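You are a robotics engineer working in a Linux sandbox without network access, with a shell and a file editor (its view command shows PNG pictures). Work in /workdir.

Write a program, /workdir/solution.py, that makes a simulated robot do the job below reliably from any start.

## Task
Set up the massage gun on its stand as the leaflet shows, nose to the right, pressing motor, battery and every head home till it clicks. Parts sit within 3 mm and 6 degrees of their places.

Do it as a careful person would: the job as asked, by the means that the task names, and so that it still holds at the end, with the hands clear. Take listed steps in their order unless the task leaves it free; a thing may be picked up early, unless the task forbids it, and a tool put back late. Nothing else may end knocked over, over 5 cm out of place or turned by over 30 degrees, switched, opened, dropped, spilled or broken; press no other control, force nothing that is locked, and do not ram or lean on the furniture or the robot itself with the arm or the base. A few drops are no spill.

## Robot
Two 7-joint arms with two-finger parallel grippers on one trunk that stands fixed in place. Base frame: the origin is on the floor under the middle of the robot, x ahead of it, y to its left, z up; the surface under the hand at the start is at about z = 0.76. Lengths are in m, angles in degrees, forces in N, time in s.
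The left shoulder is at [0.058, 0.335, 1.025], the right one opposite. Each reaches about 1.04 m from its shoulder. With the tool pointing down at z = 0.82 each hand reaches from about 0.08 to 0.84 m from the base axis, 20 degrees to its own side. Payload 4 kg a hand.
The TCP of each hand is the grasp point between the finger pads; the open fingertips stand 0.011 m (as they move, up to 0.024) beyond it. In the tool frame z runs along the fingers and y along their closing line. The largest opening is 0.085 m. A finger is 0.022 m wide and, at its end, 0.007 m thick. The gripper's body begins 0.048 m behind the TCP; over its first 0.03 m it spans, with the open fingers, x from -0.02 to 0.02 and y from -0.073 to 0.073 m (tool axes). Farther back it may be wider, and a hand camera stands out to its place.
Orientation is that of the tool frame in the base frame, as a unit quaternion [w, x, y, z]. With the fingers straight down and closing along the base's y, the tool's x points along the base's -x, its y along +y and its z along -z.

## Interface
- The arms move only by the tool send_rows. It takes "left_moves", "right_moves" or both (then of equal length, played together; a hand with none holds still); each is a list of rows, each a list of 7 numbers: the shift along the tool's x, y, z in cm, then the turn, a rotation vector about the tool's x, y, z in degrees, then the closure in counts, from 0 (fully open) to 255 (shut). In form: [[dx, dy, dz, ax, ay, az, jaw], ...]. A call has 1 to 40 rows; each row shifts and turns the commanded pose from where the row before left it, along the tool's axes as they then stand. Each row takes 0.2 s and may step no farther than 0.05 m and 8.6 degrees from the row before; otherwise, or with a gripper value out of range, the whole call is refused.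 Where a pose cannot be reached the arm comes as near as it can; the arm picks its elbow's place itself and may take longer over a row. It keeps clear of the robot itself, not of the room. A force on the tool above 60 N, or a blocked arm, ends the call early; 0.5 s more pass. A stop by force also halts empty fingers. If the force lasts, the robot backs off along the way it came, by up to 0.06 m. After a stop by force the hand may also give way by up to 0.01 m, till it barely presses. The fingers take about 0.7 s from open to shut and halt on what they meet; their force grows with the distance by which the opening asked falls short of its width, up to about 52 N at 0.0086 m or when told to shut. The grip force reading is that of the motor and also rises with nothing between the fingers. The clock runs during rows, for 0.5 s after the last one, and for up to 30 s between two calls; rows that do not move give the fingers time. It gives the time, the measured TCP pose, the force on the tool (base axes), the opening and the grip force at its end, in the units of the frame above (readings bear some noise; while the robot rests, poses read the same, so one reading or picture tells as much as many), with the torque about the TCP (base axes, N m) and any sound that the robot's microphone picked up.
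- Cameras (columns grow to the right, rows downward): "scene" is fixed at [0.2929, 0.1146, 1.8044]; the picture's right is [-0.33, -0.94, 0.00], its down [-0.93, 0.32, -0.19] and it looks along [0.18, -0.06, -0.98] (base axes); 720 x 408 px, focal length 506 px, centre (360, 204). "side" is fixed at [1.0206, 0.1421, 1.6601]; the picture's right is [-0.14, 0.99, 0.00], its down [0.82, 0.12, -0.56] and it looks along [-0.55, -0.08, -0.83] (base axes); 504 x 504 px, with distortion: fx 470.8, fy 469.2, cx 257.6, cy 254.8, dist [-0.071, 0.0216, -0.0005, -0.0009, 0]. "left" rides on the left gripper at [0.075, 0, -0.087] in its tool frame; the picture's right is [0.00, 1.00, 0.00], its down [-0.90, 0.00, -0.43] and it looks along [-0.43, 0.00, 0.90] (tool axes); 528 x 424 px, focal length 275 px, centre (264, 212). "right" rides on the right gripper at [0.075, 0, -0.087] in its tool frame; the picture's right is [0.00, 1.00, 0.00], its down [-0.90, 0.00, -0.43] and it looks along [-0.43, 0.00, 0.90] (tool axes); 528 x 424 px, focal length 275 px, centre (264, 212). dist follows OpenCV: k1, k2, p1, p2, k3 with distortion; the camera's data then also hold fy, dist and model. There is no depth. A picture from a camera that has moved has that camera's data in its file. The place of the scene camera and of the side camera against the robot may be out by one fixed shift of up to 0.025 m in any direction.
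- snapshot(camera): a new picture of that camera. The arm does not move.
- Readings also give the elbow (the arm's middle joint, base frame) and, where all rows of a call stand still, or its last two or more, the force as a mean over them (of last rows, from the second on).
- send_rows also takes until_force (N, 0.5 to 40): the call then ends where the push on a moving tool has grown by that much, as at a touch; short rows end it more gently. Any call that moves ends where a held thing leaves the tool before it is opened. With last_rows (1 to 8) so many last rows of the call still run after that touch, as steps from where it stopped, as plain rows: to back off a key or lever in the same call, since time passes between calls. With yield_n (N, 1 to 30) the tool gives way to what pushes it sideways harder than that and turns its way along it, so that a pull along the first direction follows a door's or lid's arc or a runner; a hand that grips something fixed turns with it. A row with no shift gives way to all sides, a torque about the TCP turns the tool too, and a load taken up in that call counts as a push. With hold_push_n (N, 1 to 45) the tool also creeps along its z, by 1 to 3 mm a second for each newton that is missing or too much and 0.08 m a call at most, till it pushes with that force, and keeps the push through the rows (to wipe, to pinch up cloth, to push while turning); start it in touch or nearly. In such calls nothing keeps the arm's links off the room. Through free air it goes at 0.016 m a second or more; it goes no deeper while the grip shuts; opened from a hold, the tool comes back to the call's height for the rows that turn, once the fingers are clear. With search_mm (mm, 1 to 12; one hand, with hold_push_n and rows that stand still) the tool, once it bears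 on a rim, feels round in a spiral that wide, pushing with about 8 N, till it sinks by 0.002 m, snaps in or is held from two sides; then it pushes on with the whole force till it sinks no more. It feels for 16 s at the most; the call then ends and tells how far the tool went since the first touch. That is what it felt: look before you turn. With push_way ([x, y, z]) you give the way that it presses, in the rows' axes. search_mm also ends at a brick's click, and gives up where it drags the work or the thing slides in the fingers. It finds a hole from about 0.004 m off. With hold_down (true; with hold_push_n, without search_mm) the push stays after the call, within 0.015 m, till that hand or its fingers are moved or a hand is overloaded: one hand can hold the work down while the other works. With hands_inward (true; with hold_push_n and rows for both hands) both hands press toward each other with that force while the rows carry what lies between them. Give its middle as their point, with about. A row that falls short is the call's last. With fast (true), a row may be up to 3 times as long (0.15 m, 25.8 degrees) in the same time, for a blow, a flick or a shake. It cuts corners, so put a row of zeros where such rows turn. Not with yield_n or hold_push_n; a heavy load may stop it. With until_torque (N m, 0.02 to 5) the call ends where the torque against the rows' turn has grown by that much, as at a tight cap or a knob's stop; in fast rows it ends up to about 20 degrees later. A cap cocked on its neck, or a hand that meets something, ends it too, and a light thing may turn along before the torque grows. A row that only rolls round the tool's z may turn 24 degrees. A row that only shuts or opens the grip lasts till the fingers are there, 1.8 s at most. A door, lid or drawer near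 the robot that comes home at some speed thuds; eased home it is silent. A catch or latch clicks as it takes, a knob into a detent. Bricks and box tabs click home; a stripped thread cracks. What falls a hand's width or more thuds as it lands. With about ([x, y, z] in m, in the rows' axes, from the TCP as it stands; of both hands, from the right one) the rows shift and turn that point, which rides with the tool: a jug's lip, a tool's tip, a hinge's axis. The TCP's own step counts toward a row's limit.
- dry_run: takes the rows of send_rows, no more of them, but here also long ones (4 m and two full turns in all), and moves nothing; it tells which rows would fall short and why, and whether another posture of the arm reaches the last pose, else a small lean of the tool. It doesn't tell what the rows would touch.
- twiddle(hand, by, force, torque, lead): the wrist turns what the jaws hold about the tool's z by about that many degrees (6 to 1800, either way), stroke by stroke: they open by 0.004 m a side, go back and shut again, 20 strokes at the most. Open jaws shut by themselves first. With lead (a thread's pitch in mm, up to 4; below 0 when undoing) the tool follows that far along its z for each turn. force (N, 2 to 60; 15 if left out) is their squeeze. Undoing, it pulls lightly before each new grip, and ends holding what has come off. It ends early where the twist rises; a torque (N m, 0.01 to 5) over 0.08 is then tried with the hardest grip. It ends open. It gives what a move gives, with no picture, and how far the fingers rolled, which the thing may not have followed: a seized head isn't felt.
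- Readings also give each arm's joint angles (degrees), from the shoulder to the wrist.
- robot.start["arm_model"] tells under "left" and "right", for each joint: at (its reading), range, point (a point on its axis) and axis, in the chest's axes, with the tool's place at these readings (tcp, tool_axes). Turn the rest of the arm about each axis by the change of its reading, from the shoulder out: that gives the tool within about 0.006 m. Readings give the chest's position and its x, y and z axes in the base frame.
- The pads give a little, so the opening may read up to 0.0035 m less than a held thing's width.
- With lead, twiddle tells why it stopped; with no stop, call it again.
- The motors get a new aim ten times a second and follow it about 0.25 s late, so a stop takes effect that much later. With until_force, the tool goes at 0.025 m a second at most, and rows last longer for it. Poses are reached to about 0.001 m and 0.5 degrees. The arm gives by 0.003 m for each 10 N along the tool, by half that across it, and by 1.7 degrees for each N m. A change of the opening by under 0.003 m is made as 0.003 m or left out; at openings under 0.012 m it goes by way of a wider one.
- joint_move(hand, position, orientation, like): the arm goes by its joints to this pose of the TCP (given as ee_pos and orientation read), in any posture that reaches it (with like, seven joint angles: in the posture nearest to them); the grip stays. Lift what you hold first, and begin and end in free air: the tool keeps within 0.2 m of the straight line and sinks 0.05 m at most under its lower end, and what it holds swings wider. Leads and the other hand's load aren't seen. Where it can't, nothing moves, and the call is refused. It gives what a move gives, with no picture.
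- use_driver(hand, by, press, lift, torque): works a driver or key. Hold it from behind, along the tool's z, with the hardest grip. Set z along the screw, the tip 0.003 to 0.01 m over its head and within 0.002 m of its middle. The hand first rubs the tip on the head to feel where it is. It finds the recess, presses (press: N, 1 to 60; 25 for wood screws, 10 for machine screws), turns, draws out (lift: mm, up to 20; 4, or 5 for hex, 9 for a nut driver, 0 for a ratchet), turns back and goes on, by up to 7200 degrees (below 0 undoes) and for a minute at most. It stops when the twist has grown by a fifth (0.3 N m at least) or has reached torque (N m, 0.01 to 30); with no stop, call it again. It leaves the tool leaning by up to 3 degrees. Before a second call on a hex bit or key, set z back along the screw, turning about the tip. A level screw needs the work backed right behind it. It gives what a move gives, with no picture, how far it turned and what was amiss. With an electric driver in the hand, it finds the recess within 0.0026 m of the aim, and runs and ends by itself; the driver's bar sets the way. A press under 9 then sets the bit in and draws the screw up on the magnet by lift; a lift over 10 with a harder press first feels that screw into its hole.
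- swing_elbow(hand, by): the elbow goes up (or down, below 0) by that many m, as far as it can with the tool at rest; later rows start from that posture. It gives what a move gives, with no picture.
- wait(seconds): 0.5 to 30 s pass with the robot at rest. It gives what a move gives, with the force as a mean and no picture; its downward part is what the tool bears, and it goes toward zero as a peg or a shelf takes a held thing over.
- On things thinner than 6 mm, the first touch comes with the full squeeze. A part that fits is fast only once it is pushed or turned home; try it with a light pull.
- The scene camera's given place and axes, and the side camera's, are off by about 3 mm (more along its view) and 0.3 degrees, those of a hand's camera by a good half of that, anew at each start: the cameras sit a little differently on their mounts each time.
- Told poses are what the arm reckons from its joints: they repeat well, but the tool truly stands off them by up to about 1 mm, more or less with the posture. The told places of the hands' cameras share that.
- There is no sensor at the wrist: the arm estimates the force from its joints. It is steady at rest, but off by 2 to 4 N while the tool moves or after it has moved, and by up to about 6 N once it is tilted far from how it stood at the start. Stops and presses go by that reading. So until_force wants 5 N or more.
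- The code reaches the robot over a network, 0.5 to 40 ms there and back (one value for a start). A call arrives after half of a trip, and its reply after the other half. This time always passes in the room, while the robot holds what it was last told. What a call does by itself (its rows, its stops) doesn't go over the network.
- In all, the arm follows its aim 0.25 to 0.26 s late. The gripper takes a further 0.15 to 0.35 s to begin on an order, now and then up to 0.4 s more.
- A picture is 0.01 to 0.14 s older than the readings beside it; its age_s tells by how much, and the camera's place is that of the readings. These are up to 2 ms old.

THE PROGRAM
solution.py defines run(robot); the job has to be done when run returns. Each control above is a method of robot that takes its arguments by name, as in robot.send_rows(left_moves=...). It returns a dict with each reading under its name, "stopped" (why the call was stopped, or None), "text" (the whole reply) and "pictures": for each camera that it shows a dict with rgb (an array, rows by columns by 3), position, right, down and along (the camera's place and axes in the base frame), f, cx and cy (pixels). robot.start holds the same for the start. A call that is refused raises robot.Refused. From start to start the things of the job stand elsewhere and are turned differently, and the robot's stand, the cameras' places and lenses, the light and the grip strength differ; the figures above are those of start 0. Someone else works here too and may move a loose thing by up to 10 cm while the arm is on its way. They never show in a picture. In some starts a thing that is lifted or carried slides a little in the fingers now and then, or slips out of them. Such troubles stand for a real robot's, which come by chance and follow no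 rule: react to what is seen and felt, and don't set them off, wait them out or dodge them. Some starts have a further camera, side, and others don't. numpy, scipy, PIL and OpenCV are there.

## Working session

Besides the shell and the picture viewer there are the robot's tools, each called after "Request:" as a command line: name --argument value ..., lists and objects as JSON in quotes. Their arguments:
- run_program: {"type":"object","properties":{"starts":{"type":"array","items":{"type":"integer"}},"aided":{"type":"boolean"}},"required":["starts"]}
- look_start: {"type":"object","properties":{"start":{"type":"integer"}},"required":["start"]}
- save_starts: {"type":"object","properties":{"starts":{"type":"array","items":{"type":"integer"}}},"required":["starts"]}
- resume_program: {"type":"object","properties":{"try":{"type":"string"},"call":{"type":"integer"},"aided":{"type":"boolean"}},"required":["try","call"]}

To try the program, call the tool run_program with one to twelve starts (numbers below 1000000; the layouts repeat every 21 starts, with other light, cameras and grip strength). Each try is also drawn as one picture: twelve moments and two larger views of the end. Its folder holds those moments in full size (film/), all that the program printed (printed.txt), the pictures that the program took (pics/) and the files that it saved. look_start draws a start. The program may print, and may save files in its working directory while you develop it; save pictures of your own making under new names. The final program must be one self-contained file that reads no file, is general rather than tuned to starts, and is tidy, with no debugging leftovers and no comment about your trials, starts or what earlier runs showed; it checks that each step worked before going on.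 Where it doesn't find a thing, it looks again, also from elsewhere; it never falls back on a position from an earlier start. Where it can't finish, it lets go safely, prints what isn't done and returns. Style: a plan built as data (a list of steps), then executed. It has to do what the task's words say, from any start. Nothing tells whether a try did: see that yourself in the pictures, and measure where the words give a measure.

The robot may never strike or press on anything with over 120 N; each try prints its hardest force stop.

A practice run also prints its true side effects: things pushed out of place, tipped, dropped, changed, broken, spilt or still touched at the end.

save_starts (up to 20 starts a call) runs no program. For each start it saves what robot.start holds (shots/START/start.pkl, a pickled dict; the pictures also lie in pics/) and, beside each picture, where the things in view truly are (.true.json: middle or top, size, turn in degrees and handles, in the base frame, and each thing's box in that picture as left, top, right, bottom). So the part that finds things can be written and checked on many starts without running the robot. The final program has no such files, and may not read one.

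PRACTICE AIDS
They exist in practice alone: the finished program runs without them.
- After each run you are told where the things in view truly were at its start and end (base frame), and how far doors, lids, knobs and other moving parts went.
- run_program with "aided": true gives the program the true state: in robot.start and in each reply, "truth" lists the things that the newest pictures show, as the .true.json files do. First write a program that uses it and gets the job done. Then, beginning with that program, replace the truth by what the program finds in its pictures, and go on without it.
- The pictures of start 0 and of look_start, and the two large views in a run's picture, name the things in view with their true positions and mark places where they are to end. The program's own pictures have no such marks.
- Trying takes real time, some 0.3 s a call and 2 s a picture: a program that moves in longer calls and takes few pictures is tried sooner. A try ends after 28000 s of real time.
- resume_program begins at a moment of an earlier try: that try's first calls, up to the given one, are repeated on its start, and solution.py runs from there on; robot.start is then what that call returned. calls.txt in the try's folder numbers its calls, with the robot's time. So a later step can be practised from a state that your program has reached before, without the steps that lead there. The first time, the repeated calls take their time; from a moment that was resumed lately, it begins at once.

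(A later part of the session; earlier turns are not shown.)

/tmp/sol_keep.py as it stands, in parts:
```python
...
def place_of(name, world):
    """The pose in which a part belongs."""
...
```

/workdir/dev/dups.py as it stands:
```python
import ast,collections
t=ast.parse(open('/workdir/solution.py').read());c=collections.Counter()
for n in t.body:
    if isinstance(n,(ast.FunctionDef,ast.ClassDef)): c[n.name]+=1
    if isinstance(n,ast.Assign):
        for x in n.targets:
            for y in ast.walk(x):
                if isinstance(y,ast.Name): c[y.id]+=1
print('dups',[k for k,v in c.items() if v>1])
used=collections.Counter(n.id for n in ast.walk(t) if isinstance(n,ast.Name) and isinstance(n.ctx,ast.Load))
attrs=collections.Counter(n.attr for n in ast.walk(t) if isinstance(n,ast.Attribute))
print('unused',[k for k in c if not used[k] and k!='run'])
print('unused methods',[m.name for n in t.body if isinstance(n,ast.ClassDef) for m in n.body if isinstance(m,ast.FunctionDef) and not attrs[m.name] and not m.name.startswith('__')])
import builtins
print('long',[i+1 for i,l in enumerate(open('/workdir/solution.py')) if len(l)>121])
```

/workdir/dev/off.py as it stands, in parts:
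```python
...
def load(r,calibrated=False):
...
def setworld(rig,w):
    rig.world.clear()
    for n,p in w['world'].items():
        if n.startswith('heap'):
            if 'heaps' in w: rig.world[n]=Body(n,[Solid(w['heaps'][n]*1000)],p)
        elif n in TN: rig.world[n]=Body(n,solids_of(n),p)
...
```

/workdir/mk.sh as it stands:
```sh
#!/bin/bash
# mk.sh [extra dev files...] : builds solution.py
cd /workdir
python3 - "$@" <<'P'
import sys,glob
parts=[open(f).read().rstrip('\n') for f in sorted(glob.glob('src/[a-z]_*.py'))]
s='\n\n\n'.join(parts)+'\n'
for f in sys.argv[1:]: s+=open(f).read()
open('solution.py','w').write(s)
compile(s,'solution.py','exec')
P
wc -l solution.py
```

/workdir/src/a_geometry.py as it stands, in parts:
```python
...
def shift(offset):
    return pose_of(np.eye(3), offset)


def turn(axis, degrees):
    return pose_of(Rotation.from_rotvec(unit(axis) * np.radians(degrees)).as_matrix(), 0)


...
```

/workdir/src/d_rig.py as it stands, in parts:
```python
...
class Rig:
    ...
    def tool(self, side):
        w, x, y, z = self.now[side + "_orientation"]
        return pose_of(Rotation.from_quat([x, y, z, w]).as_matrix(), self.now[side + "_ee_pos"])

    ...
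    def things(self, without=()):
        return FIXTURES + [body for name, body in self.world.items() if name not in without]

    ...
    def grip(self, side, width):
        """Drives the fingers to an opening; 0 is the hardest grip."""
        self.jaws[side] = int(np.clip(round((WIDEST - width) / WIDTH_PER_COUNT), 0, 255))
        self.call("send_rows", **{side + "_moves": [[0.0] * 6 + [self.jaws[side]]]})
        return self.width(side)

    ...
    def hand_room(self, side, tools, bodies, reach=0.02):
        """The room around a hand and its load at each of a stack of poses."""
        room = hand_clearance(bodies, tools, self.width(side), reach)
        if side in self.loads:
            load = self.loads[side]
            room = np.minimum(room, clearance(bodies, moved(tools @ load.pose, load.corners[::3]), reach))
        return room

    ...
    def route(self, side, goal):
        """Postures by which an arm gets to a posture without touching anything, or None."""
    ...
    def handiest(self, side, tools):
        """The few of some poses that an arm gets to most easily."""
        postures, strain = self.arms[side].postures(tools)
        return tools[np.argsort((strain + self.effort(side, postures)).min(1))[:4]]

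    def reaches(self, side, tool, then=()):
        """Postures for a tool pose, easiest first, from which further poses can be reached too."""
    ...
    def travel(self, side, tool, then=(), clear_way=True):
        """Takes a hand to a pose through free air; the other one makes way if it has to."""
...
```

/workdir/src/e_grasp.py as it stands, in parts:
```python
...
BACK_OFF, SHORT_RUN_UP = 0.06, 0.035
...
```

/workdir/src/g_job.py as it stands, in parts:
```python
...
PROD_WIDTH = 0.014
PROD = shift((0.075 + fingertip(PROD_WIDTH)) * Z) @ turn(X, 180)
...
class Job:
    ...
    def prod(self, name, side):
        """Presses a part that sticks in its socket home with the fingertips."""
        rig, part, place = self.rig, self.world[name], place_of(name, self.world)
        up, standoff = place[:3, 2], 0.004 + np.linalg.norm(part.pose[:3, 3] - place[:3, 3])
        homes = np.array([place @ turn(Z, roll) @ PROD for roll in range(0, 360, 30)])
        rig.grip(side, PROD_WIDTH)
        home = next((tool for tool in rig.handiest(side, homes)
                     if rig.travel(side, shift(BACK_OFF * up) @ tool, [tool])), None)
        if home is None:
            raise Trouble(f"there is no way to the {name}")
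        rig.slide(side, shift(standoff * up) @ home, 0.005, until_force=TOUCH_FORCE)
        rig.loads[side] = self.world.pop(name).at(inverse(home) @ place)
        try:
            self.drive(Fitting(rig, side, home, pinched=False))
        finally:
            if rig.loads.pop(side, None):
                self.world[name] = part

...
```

```bash
cd /workdir; grep -n -B12 -A22 'was stopped on its way' runs/042_start2005/notes.txt | cut -c1-260; echo; grep -n -B3 -A3 '] lead' runs/042_start2020/notes.txt | cut -c1-300; cat src/f_eyes.py
```

```text
39-[370 642s] measure handle n2 q0.37 host0.84 chg 0.4mm 0.1deg off[0.1 0.7 60.6] 0.1deg err[-0.7 -1.0 0.4] t0/0
40-[375 648s] measure handle n2 q0.36 host0.83 chg 0.4mm 0.1deg off[-0.2 0.2 35.6] 0.1deg err[-0.6 -0.9 0.4] t0/0
41-[377 654s] enter handle F3:0.5/[0.3 -0.4]/0.1 True
42-[378 655s] press handle F3:0.6/[0.3 -0.6]/0.1 True
43-[381 661s] install DONE handle
44-[381 661s] !! it took too many moves
45-[392 676s] locate motor q0.49 err[-0.3 -1.4 0.1] t1/0
46-[392 676s] locate wedge q0.45 err[-1.1 -1.2 0.9] t2/0
47-[392 676s] locate cushion q0.56 err[-1.0 -0.7 0.1] t0/0
48-[392 676s] next_move motor direct l0.6 p15 z26 w52+20
49-[404 700s] grasp motor w51.6/52 err[0.4 -1.3 -0.0] t0/0
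50-[409 707s]    * joint_move  stopped (left hand): the held thing left the tool; the commanded pose is now the measured one
51:[409 708s] !! the left arm was stopped on its way
52-[426 731s] locate motor q0.15 err[-6.7 1.1 2.5] t17/0
53-[436 759s] locate motor q0.36 err[-0.5 -0.6 0.5] t0/0
54-[436 759s] locate cushion q0.76 err[-1.4 -0.6 0.0] t0/0
55-[436 759s] next_move motor direct l0.6 p30 z28 w52+20
56-[443 768s] grasp motor w51.6/52 err[0.4 -0.4 0.4] t0/0
57-[457 787s] measure motor n2 q0.28 host0.44 chg 1.4mm 0.1deg off[1.9 -0.7 59.5] 0.3deg err[0.0 -0.4 0.3] t0/0
58-[462 798s] measure motor n2 q0.19 host0.38 chg 0.2mm 0.1deg off[0.1 0.2 20.8] 0.4deg err[-1.3 0.1 0.5] t0/0
59-[464 803s] enter motor F3:1.9/[0.0 0.4]/0.2 True
60-[483 818s] press motor F5:1.8/[-0.1 0.3]/0.2 | F8:1.8/[-0.1 0.3]/0.2 | F11:1.7/[0.0 0.3]/0.2 | F15:1.7/[0.1 0.2]/0.2 | F19:1.6/[0.1 0.2]/0.4 | F22:1.6/[0.1 0.0]/0.3 | F26:1.5/[0.0 -0.0]/0.3 | F29:1.4/[-0.1 0.0]/0.6 | HEAVE F3:1.5/[0.8 -1.0]/0.9 | F6:1.6/[0.
61-[486 824s] install DONE motor
62-[486 824s] !! it took too many moves
63-[496 837s] locate ball q0.61 err[-0.7 -0.7 -0.4] t0/0
64-[496 837s] locate wedge q0.76 err[-0.9 -0.4 -0.2] t0/0
65-[496 837s] locate thumb q0.83 err[-1.2 -0.4 0.7] t0/0
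66-[496 837s] locate cushion q0.76 err[-1.4 -0.6 -0.5] t0/0
67-[496 837s] next_move ball DETOUR l2.6 p15 z44 w46+20
68-[506 854s] grasp ball w44.4/46 err[0.3 0.0 -0.4] t0/1
69-[529 894s]    * send_rows 6 touch
70-[533 904s] lay_down 
71-[552 943s] locate ball q0.44 err[0.6 -0.1 -0.6] t72/74
72-[552 943s] next_move ball direct r0.9 p30 z41 w46+20
73-[564 962s] grasp ball w45.2/46 err[-0.2 -0.3 -0.4] t73/74

13-[62 117s] next_move battery DETOUR r5.8 p90 z14 w38+7
14-[73 136s] grasp battery w37.6/38 err[-0.6 0.2 0.5] t92/90
15-[77 144s] !! joint_move was refused: it found no way there; nothing moved
16:[79 146s] lead right [  3  -1  10 -10  22  24 -10] off [-1  0 -4  0  3 -2  0]
17-[88 161s]    * send_rows 6 touch
18-[92 170s] lay_down 
19-[101 181s] locate battery q0.44 err[-0.9 1.5 -1.6] t85/90
# ------------------------------------------------- keeping track of things

WIDE = (0.04, 0.025, 0.016)
LEVEL = leeway((15, 15, 0.3), (0.05, 0.05, 10))
# Each large thing's pieces, those that it is searched by, the height of its foot in mm and its likely headings.
SCENERY = {
    "stand": (stand_solids(), range(1, 12, 2), BOARD_HEIGHT, range(0, 360, 5)),
    "board": (board_solids(), [0], 0, range(-180, 0, 3)),
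    "box": (box_solids(), [0, 1], 0, range(-90, 90, 6)),
    "leaflet": (leaflet_solids(), [0], 0, range(-150, -30, 4)),
}
EASIEST_FIRST = ("flat", "bullet", "fork", "wedge", "thumb", "motor", "cushion", "handle", "battery", "ball")
# Where the left camera looks from, and at what, to see the whole table; the right one mirrors it.
OVERVIEWS = np.array([[(0.62, 0.1, 1.24), (0.66, 0.12, 0.78)], [(0.38, 0.2, 1.25), (0.68, 0.18, 0.78)],
                      [(0.6, 0.5, 1.22), (0.72, 0.25, 0.78)]])
UNSEEN = Body("unseen", [block((400, 740), (-900, 900), (0, 170)), block((740, 1300), (-900, 900), (0, 280))],
              shift(TABLE_Z * Z))
SIGHT_LINES = np.array([direction(a, e) for a in range(0, 360, 30) for e in (20, 35, 50, 65)] + [direction(0, 88)])
LITTER = Body("litter", [block((400, 1300), (-900, 900), (0, 45))], shift(TABLE_Z * Z))
HOST_GIVE = {"handle": leeway((0.6, 0.6, 0.3), (0.3, 0.3, 0.01)), "motor": leeway((1.5, 1.5, 0.5), (0.6, 0.6, 5))}
LODGED = leeway((1, 1, 6), 0.5)
# How a part may slip between the pads, in the tool's axes: a little, and by the steps that are tried besides.
PINCHED, PINCHED_BALL = leeway((3, 0.5, 3), (2, 6, 2)), leeway((3, 0.5, 3), 6)
SMALL_SLIPS = ([turn(Y, way * angle) for angle in (10, 20, 32) for way in (1, -1)]
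               + [shift(way * 0.007 * axis) for axis in (X, Z) for way in (1, -1)])
LARGE_SLIPS = [shift([x * MM, 0, z * MM]) @ turn(Y, angle) for x in range(-24, 25, 12) for z in range(-12, 25, 12)
               for angle in (0, 22, -22, 45, -45, 70, -70)]
# Slips that a part's shape lends itself to, in its own axes: the ball rolls, the handle slides along.
OWN_SLIPS = {"ball": [shift(0.053 * Z) @ turn(direction(azimuth, 0), angle) @ shift(-0.053 * Z)
                      for angle, spacing in ((14, 60), (30, 30), (48, 30)) for azimuth in range(0, 360, spacing)],
             "handle": [shift(z * MM * Z) for z in range(-45, 16, 4)]}


def apart(a, b):
    return np.linalg.norm(a.centre() - b.centre())


def play(part, pads):
    """The leeway of a part that is pinched between pads at a pose."""
    axes = part.pose[:3, :3].T @ pads[:3, :3]
    lever = np.cross(np.eye(3), moved(inverse(pads), part.centre())).T
    pinched = PINCHED_BALL if part.name == "ball" else PINCHED
    give = np.block([[axes, axes @ lever], [np.zeros((3, 3)), axes]]) @ pinched
    return np.diag([1, 1, 1, 1, 1, 0.1 if part.name == "thumb" else 1]) @ give


class Eyes:
    """Keeps what the rig knows of the things up to date."""

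    def __init__(self, rig):
        self.rig, self.world = rig, rig.world
        self.seated = []
        self.last_seen = {}

    def others(self, *names):
        return [body for name, body in self.world.items() if name not in names and body.solids[0].paint]

    def loose(self):
        return [name for name in PARTS if name in self.world and name not in self.seated]

    def update(self, body):
        """Takes a thing's new pose; what is seated on it goes along."""
        before, self.world[body.name] = self.world.get(body.name), body
        for rider in (self.world[name] for name in self.seated if SOCKETS[name][0] == body.name):
            self.update(rider.at(body.pose @ inverse(before.pose) @ rider.pose))

    def forget(self, part):
        self.last_seen[part.name] = ground(part.centre(), self.others(part.name)) + 0.02 * Z
        self.world.pop(part.name, None)

    def close_view(self, points, sides, distance, hiding, earlier=(), lowest=30, across=0 * Z, **options):
        """A picture of some points from where the bodies hide least of them, unlike the earlier views."""
        target = (points.min(0) + points.max(0)) / 2
        eyes, costs = [], []
        for line in SIGHT_LINES[SIGHT_LINES[:, 2] > np.sin(np.radians(lowest))]:
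            eye = target + distance * line
            lengths = np.linalg.norm(points - eye, axis=1)
            hidden = np.mean(first_hits(hiding, eye, unit(points - eye))[0] < lengths - 0.002)
            alike = sum(2 * max(0, 1 - angle_between(line, view.eye - target) / 60) for view in earlier)
            for stretch in (1, 1.3, 1.7):
                eyes.append(target + distance * stretch * line)
                costs.append(4 * hidden + alike + 2.5 * (line @ across) ** 2 + stretch - 1)
        return self.rig.look(sides, target, eyes, costs, **options)

    def close_views(self, body, count, sides=SIDES, distance=0.19, lowest=30):
        points, hiding = moved(body.pose, body.corners[::len(body.corners) // 40 + 1]), self.others(body.name)
        views = []
        for _ in range(count):
            views.append(self.close_view(points, sides, distance, hiding, views, lowest, keep_clear=[LITTER]))
        return views

    def overviews(self, scatter):
        """Pictures of the whole table, taken from well above whatever may stand on it."""
        views = []
        for side, mirror in zip(SIDES, ([1, 1, 1], [1, -1, 1])):
            for eye, target in OVERVIEWS * mirror:
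                offsets = self.rig.random.normal(0, scatter, 3) + np.r_[[0 * Z], 0.05 * np.eye(3), -0.05 * np.eye(3)]
                views.append(self.rig.look([side], target, eye + offsets, np.sign(np.arange(len(offsets))), [UNSEEN]))
        return views

    def find_large(self, name, views):
        """The best fit of a piece of the scenery; the stand is looked for with all that is seated on it."""
        solids, marks, foot, headings = SCENERY[name]
        known = [self.world[earlier] for earlier in itertools.takewhile(name.__ne__, SCENERY) if earlier in self.world]
        load = [Solid(moved(inverse(self.world[name].pose) @ self.world[rider].pose, solid.points) / MM, solid.paint)
                for rider in self.seated if name == "stand" for solid in part_solids(rider)]
        loaded = Body(name, solids + load)
        guesses = search(views, loaded, [solids[i] for i in marks], TABLE_Z + foot * MM, headings, known)
        found = best_fit([(guess, LEVEL) for guess in guesses], views, known, (WIDE, FINE[:4]))
        return found and found._replace(body=Body(name, solids, found.body.pose))

    def find_part(self, name, views, near=None):
        found = locate(self.world.get(name) or Body(name, part_solids(name)), views, self.others(name), near)
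        if found and found.quality > 0:
            self.world[name] = found.body

    def survey(self):
        """Finds everything on the table, and learns from the stand's rings how the cameras sit."""
        views = []
        if not self.world:
            self.world["unseen"] = UNSEEN
        for scatter in (0, 0.03, 0.05):
            views += self.overviews(scatter)
            stand = self.find_large("stand", views)
            if stand and stand.quality > LIKELY:
                break
        else:
            raise Trouble("the stand is nowhere to be seen")
        self.world.pop("unseen", None)
        self.update(stand.body)
        if not self.seated:
            balance(views, stand.body)
        for name in list(SCENERY)[1:]:
            found = self.find_large(name, views)
            if found:
                self.world[name] = found.body
        self.world.update({heap.name: heap for heap in heaps(views, self.world["board"])})
        self.verify(views, self.seated)
        held = [load.name for load in self.rig.loads.values()]
        for name in EASIEST_FIRST:
            if name not in self.seated + held:
                self.find_part(name, views)
        for side in SIDES:
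            views += self.close_views(self.world["stand"], 2, [side], 0.25)
        self.update(fit([(self.world["stand"], LEVEL)], views, self.others("stand"), FINE, calibrate=True)[0].body)
        self.update(fit([(self.world["board"], LEVEL)], views, self.others("board"), FINE)[0].body)

    def verify(self, views, names):
        """Measures seated parts; one that even a closer look doesn't bear out is lost, with what it carries."""
        for name in list(names):
            part = self.world[name]
            give = leeway(2, (2, 2, 10 if PARTS[name].symmetry else 0.01))
            found = fit([(part, give)], views, self.others(name), FINE)[0]
            if found.quality < FAIR:
                found = fit([(part, give)], self.close_views(part, 2), self.others(name), FINE)[0]
            if found.quality < 0 or SOCKETS[name][0] not in ["stand", *self.seated]:
                self.seated.remove(name)
                self.forget(part)
            else:
                self.update(found.body)

    def look_over(self):
        """Measures the stand and all that is seated on it."""
        views = self.close_views(self.world["stand"], 3, distance=0.3)
        self.update(fit([(self.world["stand"], STEADY)], views, self.others("stand"), FINE)[0].body)
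        self.verify(views, self.seated)

    def look_down_on(self, name):
        """Measures one seated part from where its heading shows best."""
        views = self.close_views(self.world[name], 3, lowest=60)
        self.update(fit([(self.world["stand"], STEADY)], views, self.others("stand"), FINE)[0].body)
        self.verify(views, [name])

    def measure_lodged(self, name):
        """Measures a part that sticks in its socket, after what it sticks in."""
        part, host = self.world[name], SOCKETS[name][0]
        views = self.close_views(self.world[host], 2) + self.close_views(part, 1)
        self.verify(views, [host])
        if host in self.seated:
            guess = part.at(place_of(name, self.world) @ shift(0.005 * Z))
            found = fit([(guess, LODGED)], views, self.others(name), FINE)[0]
            if found.quality > 0:
                return self.update(found.body)
        self.forget(part)
        raise Trouble(f"the {name} doesn't stick in the {host}")

    def search_near(self, name):
        if name in self.last_seen:
            area = Body(name, [block((-80, 80), (-80, 80), (0, 20))], shift(self.last_seen[name]))
            self.find_part(name, self.close_views(area, 3, distance=0.34), self.last_seen[name])

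    def search_everywhere(self, name):
        self.find_part(name, self.overviews(0.03))

    def inspect(self, name):
        """Measures a loose part from close by, searching ever more widely if it isn't where it was."""
        for find, enough in ((None, LIKELY), (self.search_near, LIKELY / 2), (self.search_everywhere, LIKELY / 2)):
            if find:
                find(name)
            for _ in range(2):
                guess = self.world.get(name)
                if guess is None:
                    break
                views = self.close_views(guess, 2)
                found = locate(guess, views, self.others(name), guess.centre())
                if found is None or found.quality < enough:
                    self.forget(guess)
                    break
                self.world[name] = found.body
                if apart(found.body, guess) < 0.03:
                    self.check_neighbours(found.body, views)
                    return views
        raise Missing(f"the {name} is nowhere to be seen")

    def check_neighbours(self, part, views):
        for neighbour in [self.world[name] for name in self.loose() if name != part.name]:
            if apart(neighbour, part) < 0.12:
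                found = locate(neighbour, views, self.others(neighbour.name), neighbour.centre())
                if found and found.quality > FAIR:
                    self.update(found.body)

    def follow_stand(self, guess):
        """Measures the stand and the board after the stand was pushed to about some pose."""
        self.update(self.world["stand"].at(guess))
        views = self.close_views(self.world["stand"], 3, distance=0.27)
        guesses = [(self.world["stand"].at(guess @ turn(Z, angle)), LEVEL) for angle in (0, 10, -10)]
        found = best_fit(guesses, views, self.others("stand"), (WIDE[1:], FINE))
        if found.quality < FAIR:
            return self.survey()
        self.update(found.body)
        self.update(fit([(self.world["board"], LEVEL)], views, self.others("board"), FINE)[0].body)

    def find_held(self, side, views):
        """How a part sits in the fingers, out of which it may have slid a little or far."""
        part, pads = self.rig.load(side), self.rig.pads(side)
        host = self.world[SOCKETS[part.name][0]]

        def judge(found):
            """What a guess hides of the host counts against it."""
            hiding = self.others(host.name) + [found.body]
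            return found._replace(evidence=found.evidence + sum(
                find_edges(host, view, hiding, 2 * MM).evidence.sum() for view in views))

        def slipped(slips):
            return [pads @ slip @ inverse(pads) @ part.pose for slip in slips]

        def tried(poses, rounds, scale):
            guesses = [(part.at(pose), scale * play(part.at(pose), pads)) for pose in poses]
            return best_fit(guesses, views, self.others(), rounds, judge)

        best = tried([part.pose], [FINE[1:-1]], 1)
        small = slipped(SMALL_SLIPS) + [part.pose @ slip for slip in OWN_SLIPS.get(part.name, [])]
        for poses, rounds, scale in ((small, [FINE[1:-1]], 1), (slipped(LARGE_SLIPS), (COARSE, FINE), 2)):
            found = tried(poses, rounds, scale)
            if found.evidence > best.evidence + 8:
                best = found
            if best.quality > FAIR:
                break
        return best.body

    def measure(self, side, views, part):
        """Fits a held part together with what takes it; gives the fits of both."""
        host, give = SOCKETS[part.name][0], play(part, self.rig.pads(side)) / 2
        for names in dict.fromkeys([("stand",), tuple(dict.fromkeys(["stand", host]))]):
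            guesses = [(self.world[name], HOST_GIVE.get(name, STEADY)) for name in names]
            held, *hosts = fit([(part, give), *guesses], views, self.others(*names), FINE[1:])
            for found in hosts:
                self.update(found.body)
        return held, hosts[-1]
```

```bash
cd /workdir; grep -n -A12 '^def hand_clearance' src/*.py; python3 - <<'P'
p='/workdir/src/g_job.py';s=open(p).read()
s=s.replace("""        rig.grip(side, PROD_WIDTH)
        home = next((tool for tool in rig.handiest(side, homes)
                     if rig.travel(side, shift(BACK_OFF * up) @ tool, [tool])), None)
""","""        rig.grip(side, PROD_WIDTH)
        home = next((tool for tool in rig.handiest(side, homes)
                     if rig.hand_room(side, tool[None], rig.things([name]))[0] > 0.01
                     and rig.travel(side, shift(BACK_OFF * up) @ tool, [tool])), None)
""")
open(p,'w').write(s)
P
cat > dev/t75.py <<'P'
exec(open('/workdir/dev/off.py').read())
for d in sorted(glob.glob('/workdir/runs/04[012]_*')):
    rig,V,L=load(d,True)
    w=[w for w in L['worlds'] if w['tag'] in('insert','end') and 'ball' in w['world'] and w['world']['ball'][2,3]>0.9]
    if not w: continue
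    setworld(rig,w[0]);rig.now=dict(w[0]['now'],right_width=0.014);place=place_of('ball',rig.world);rig.loads={}
    homes=np.array([place@turn(Z,r)@PROD for r in range(0,360,30)])
    print(d.split('start')[-1],rig.hand_room('right',rig.handiest('right',homes),rig.things(['ball']))*1000,flush=True)
P
./mk.sh dev/wrap.py dev/trace.py; OMP_NUM_THREADS=1 python3 dev/t75.py 2>&1 | tail -32 | paste - - ; cp -r src src_bak11
```

```text
src/b_models.py:212:def hand_clearance(bodies, tools, width, reach=0.02):
src/b_models.py-213-    """The room around a hand at a stack of poses; all but the fingers count 3 mm thicker."""
src/b_models.py-214-    _, tips, rest = hand_model(round(width / MM))
src/b_models.py-215-    return np.minimum(clearance(bodies, moved(tools, tips), reach),
src/b_models.py-216-                      clearance(bodies, moved(tools, rest), reach + 3 * MM) - 3 * MM)
src/b_models.py-217-
src/b_models.py-218-
src/b_models.py-219-def spin(axis, angles):
src/b_models.py-220-    """Rotation matrices about one axis for an array of angles in radians."""
src/b_models.py-221-    cross = np.array([[0, -axis[2], axis[1]], [axis[2], 0, -axis[0]], [-axis[1], axis[0], 0]])
src/b_models.py-222-    angles = np.asarray(angles)[..., None, None]
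src/b_models.py-223-    return np.eye(3) + np.sin(angles) * cross + (1 - np.cos(angles)) * (cross @ cross)
src/b_models.py-224-
2630 solution.py
1724 [18.21 -4.61 20.   -4.81]	2001 [20. 20. 20. 20.]
2002 [-4.2  -3.25 -2.52 10.11]	2003 [20.   20.   20.   13.88]
2004 [20.   20.   20.   12.57]	2005 [20. 20. 20. 20.]
2006 [20. 20. 20. 20.]	2007 [ 7.2  -5.71 20.   -4.39]
2008 [19.89 20.   13.97 -4.2 ]	2009 [ 6.78 20.   -4.88 20.  ]
2010 [ 6.72 -3.94 20.   20.  ]	677059 [20. 20. 20. 20.]
2001 [20. 20. 20. 20.]	2011 [-4.07 -3.78  9.43 -2.64]
2012 [20.   -3.85 20.    7.23]	2013 [20. 20. 20. 20.]
2014 [-3.45  7.21 20.   20.  ]	2015 [20. 20. 20. 20.]
2017 [20.   -2.18 20.   -2.82]	2018 [20. 20. 20. 20.]
2019 [20. 20. 20. 20.]	2020 [-3.68  7.34 20.   20.  ]
2021 [-5.58 -4.38  7.64 -2.49]	2002 [15.45  3.16 10.31 -4.87]
2005 [20. 20. 20. 20.]	2009 [20.   20.   -5.39 20.  ]
2011 [20.   20.   20.   15.91]	2016 [-0.91 20.   -4.96 20.  ]
2017 [20.   20.   20.   16.36]	2018 [20. 20. 20. 20.]
2020 [17.87 10.65 20.   20.  ]	
```

```bash
cd /workdir; python3 - <<'P'
p='/workdir/src/g_job.py';s=open(p).read()
s=s.replace("""        home = next((tool for tool in rig.handiest(side, homes)
                     if rig.hand_room(side, tool[None], rig.things([name]))[0] > 0.01
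                     and rig.travel(side, shift(BACK_OFF * up) @ tool, [tool])), None)
""","""        homes = homes[rig.hand_room(side, homes, rig.things([name])) > 0.008]
        home = next((tool for tool in rig.handiest(side, homes)
                     if rig.travel(side, shift(BACK_OFF * up) @ tool, [tool])), None)
""")
open(p,'w').write(s)
P
cat > dev/t75.py <<'P'
exec(open('/workdir/dev/off.py').read())
for d in sorted(glob.glob('/workdir/runs/04[012]_*')):
    rig,V,L=load(d,True)
    w=[w for w in L['worlds'] if w['tag'] in('insert','end') and 'ball' in w['world'] and w['world']['ball'][2,3]>0.9]
    if not w: continue
    setworld(rig,w[0]);rig.now=dict(w[0]['now'],right_width=0.014);place=place_of('ball',rig.world);rig.loads={}
    homes=np.array([place@turn(Z,r)@PROD for r in range(0,360,30)])
    homes=homes[rig.hand_room('right',homes,rig.things(['ball']))>0.008];out=''
    for t in rig.handiest('right',homes):
        p=next(rig.reaches('right',shift(BACK_OFF*place[:3,2])@t,[t]),None)
        out+='-' if p is None else 'r' if rig.route('right',p) else 'x'
    print(d.split('start')[-1],len(homes),out,flush=True)
try: print(rig.handiest('right',homes[:0]).shape)
except Exception as e: print('EMPTY',repr(e))
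P
./mk.sh dev/wrap.py dev/trace.py; OMP_NUM_THREADS=1 python3 dev/t75.py 2>&1 | tail -32 | paste - - - -
```

```text
2630 solution.py
1724 9 rrrr	2001 12 rrrr	2002 9 rrrr	2003 12 rrrr
2004 11 rrrr	2005 12 rrrr	2006 9 rrrr	2007 8 rrrr
2008 10 rrrr	2009 10 rrrr	2010 10 rrrr	677059 10 rrrr
2001 12 rrrr	2011 9 rrrr	2012 10 rrrr	2013 12 rrrr
2014 10 rrrr	2015 9 rrrr	2017 9 rrrr	2018 9 rrrr
2019 12 rrrr	2020 10 rrrr	2021 8 rrrr	2002 8 rrrr
2005 12 rrrr	2009 10 rrrr	2011 9 rrrr	2016 8 rrrr
2017 9 rrrr	2018 9 rrrr	2020 10 rrrr	(0, 4, 4)
```

```bash
cd /workdir; rm -rf src_bak11; cp -r src src_bak11; python3 dev/dups.py | head -20; df -h /workdir | tail -1
```

```text
dups ['Trouble', 'Rig', 'Job', 'run', 'Dev', 'TN', 'err']
unused []
unused methods ['face', 'review', 'aim', 'withdraw', 'check']
long [2521, 2522, 2525, 2526, 2535, 2537, 2538, 2541, 2542, 2568, 2574, 2576, 2578, 2581, 2584, 2590, 2610, 2615, 2624, 2630]
/dev/vda        252G   16G   67G  19% /
```

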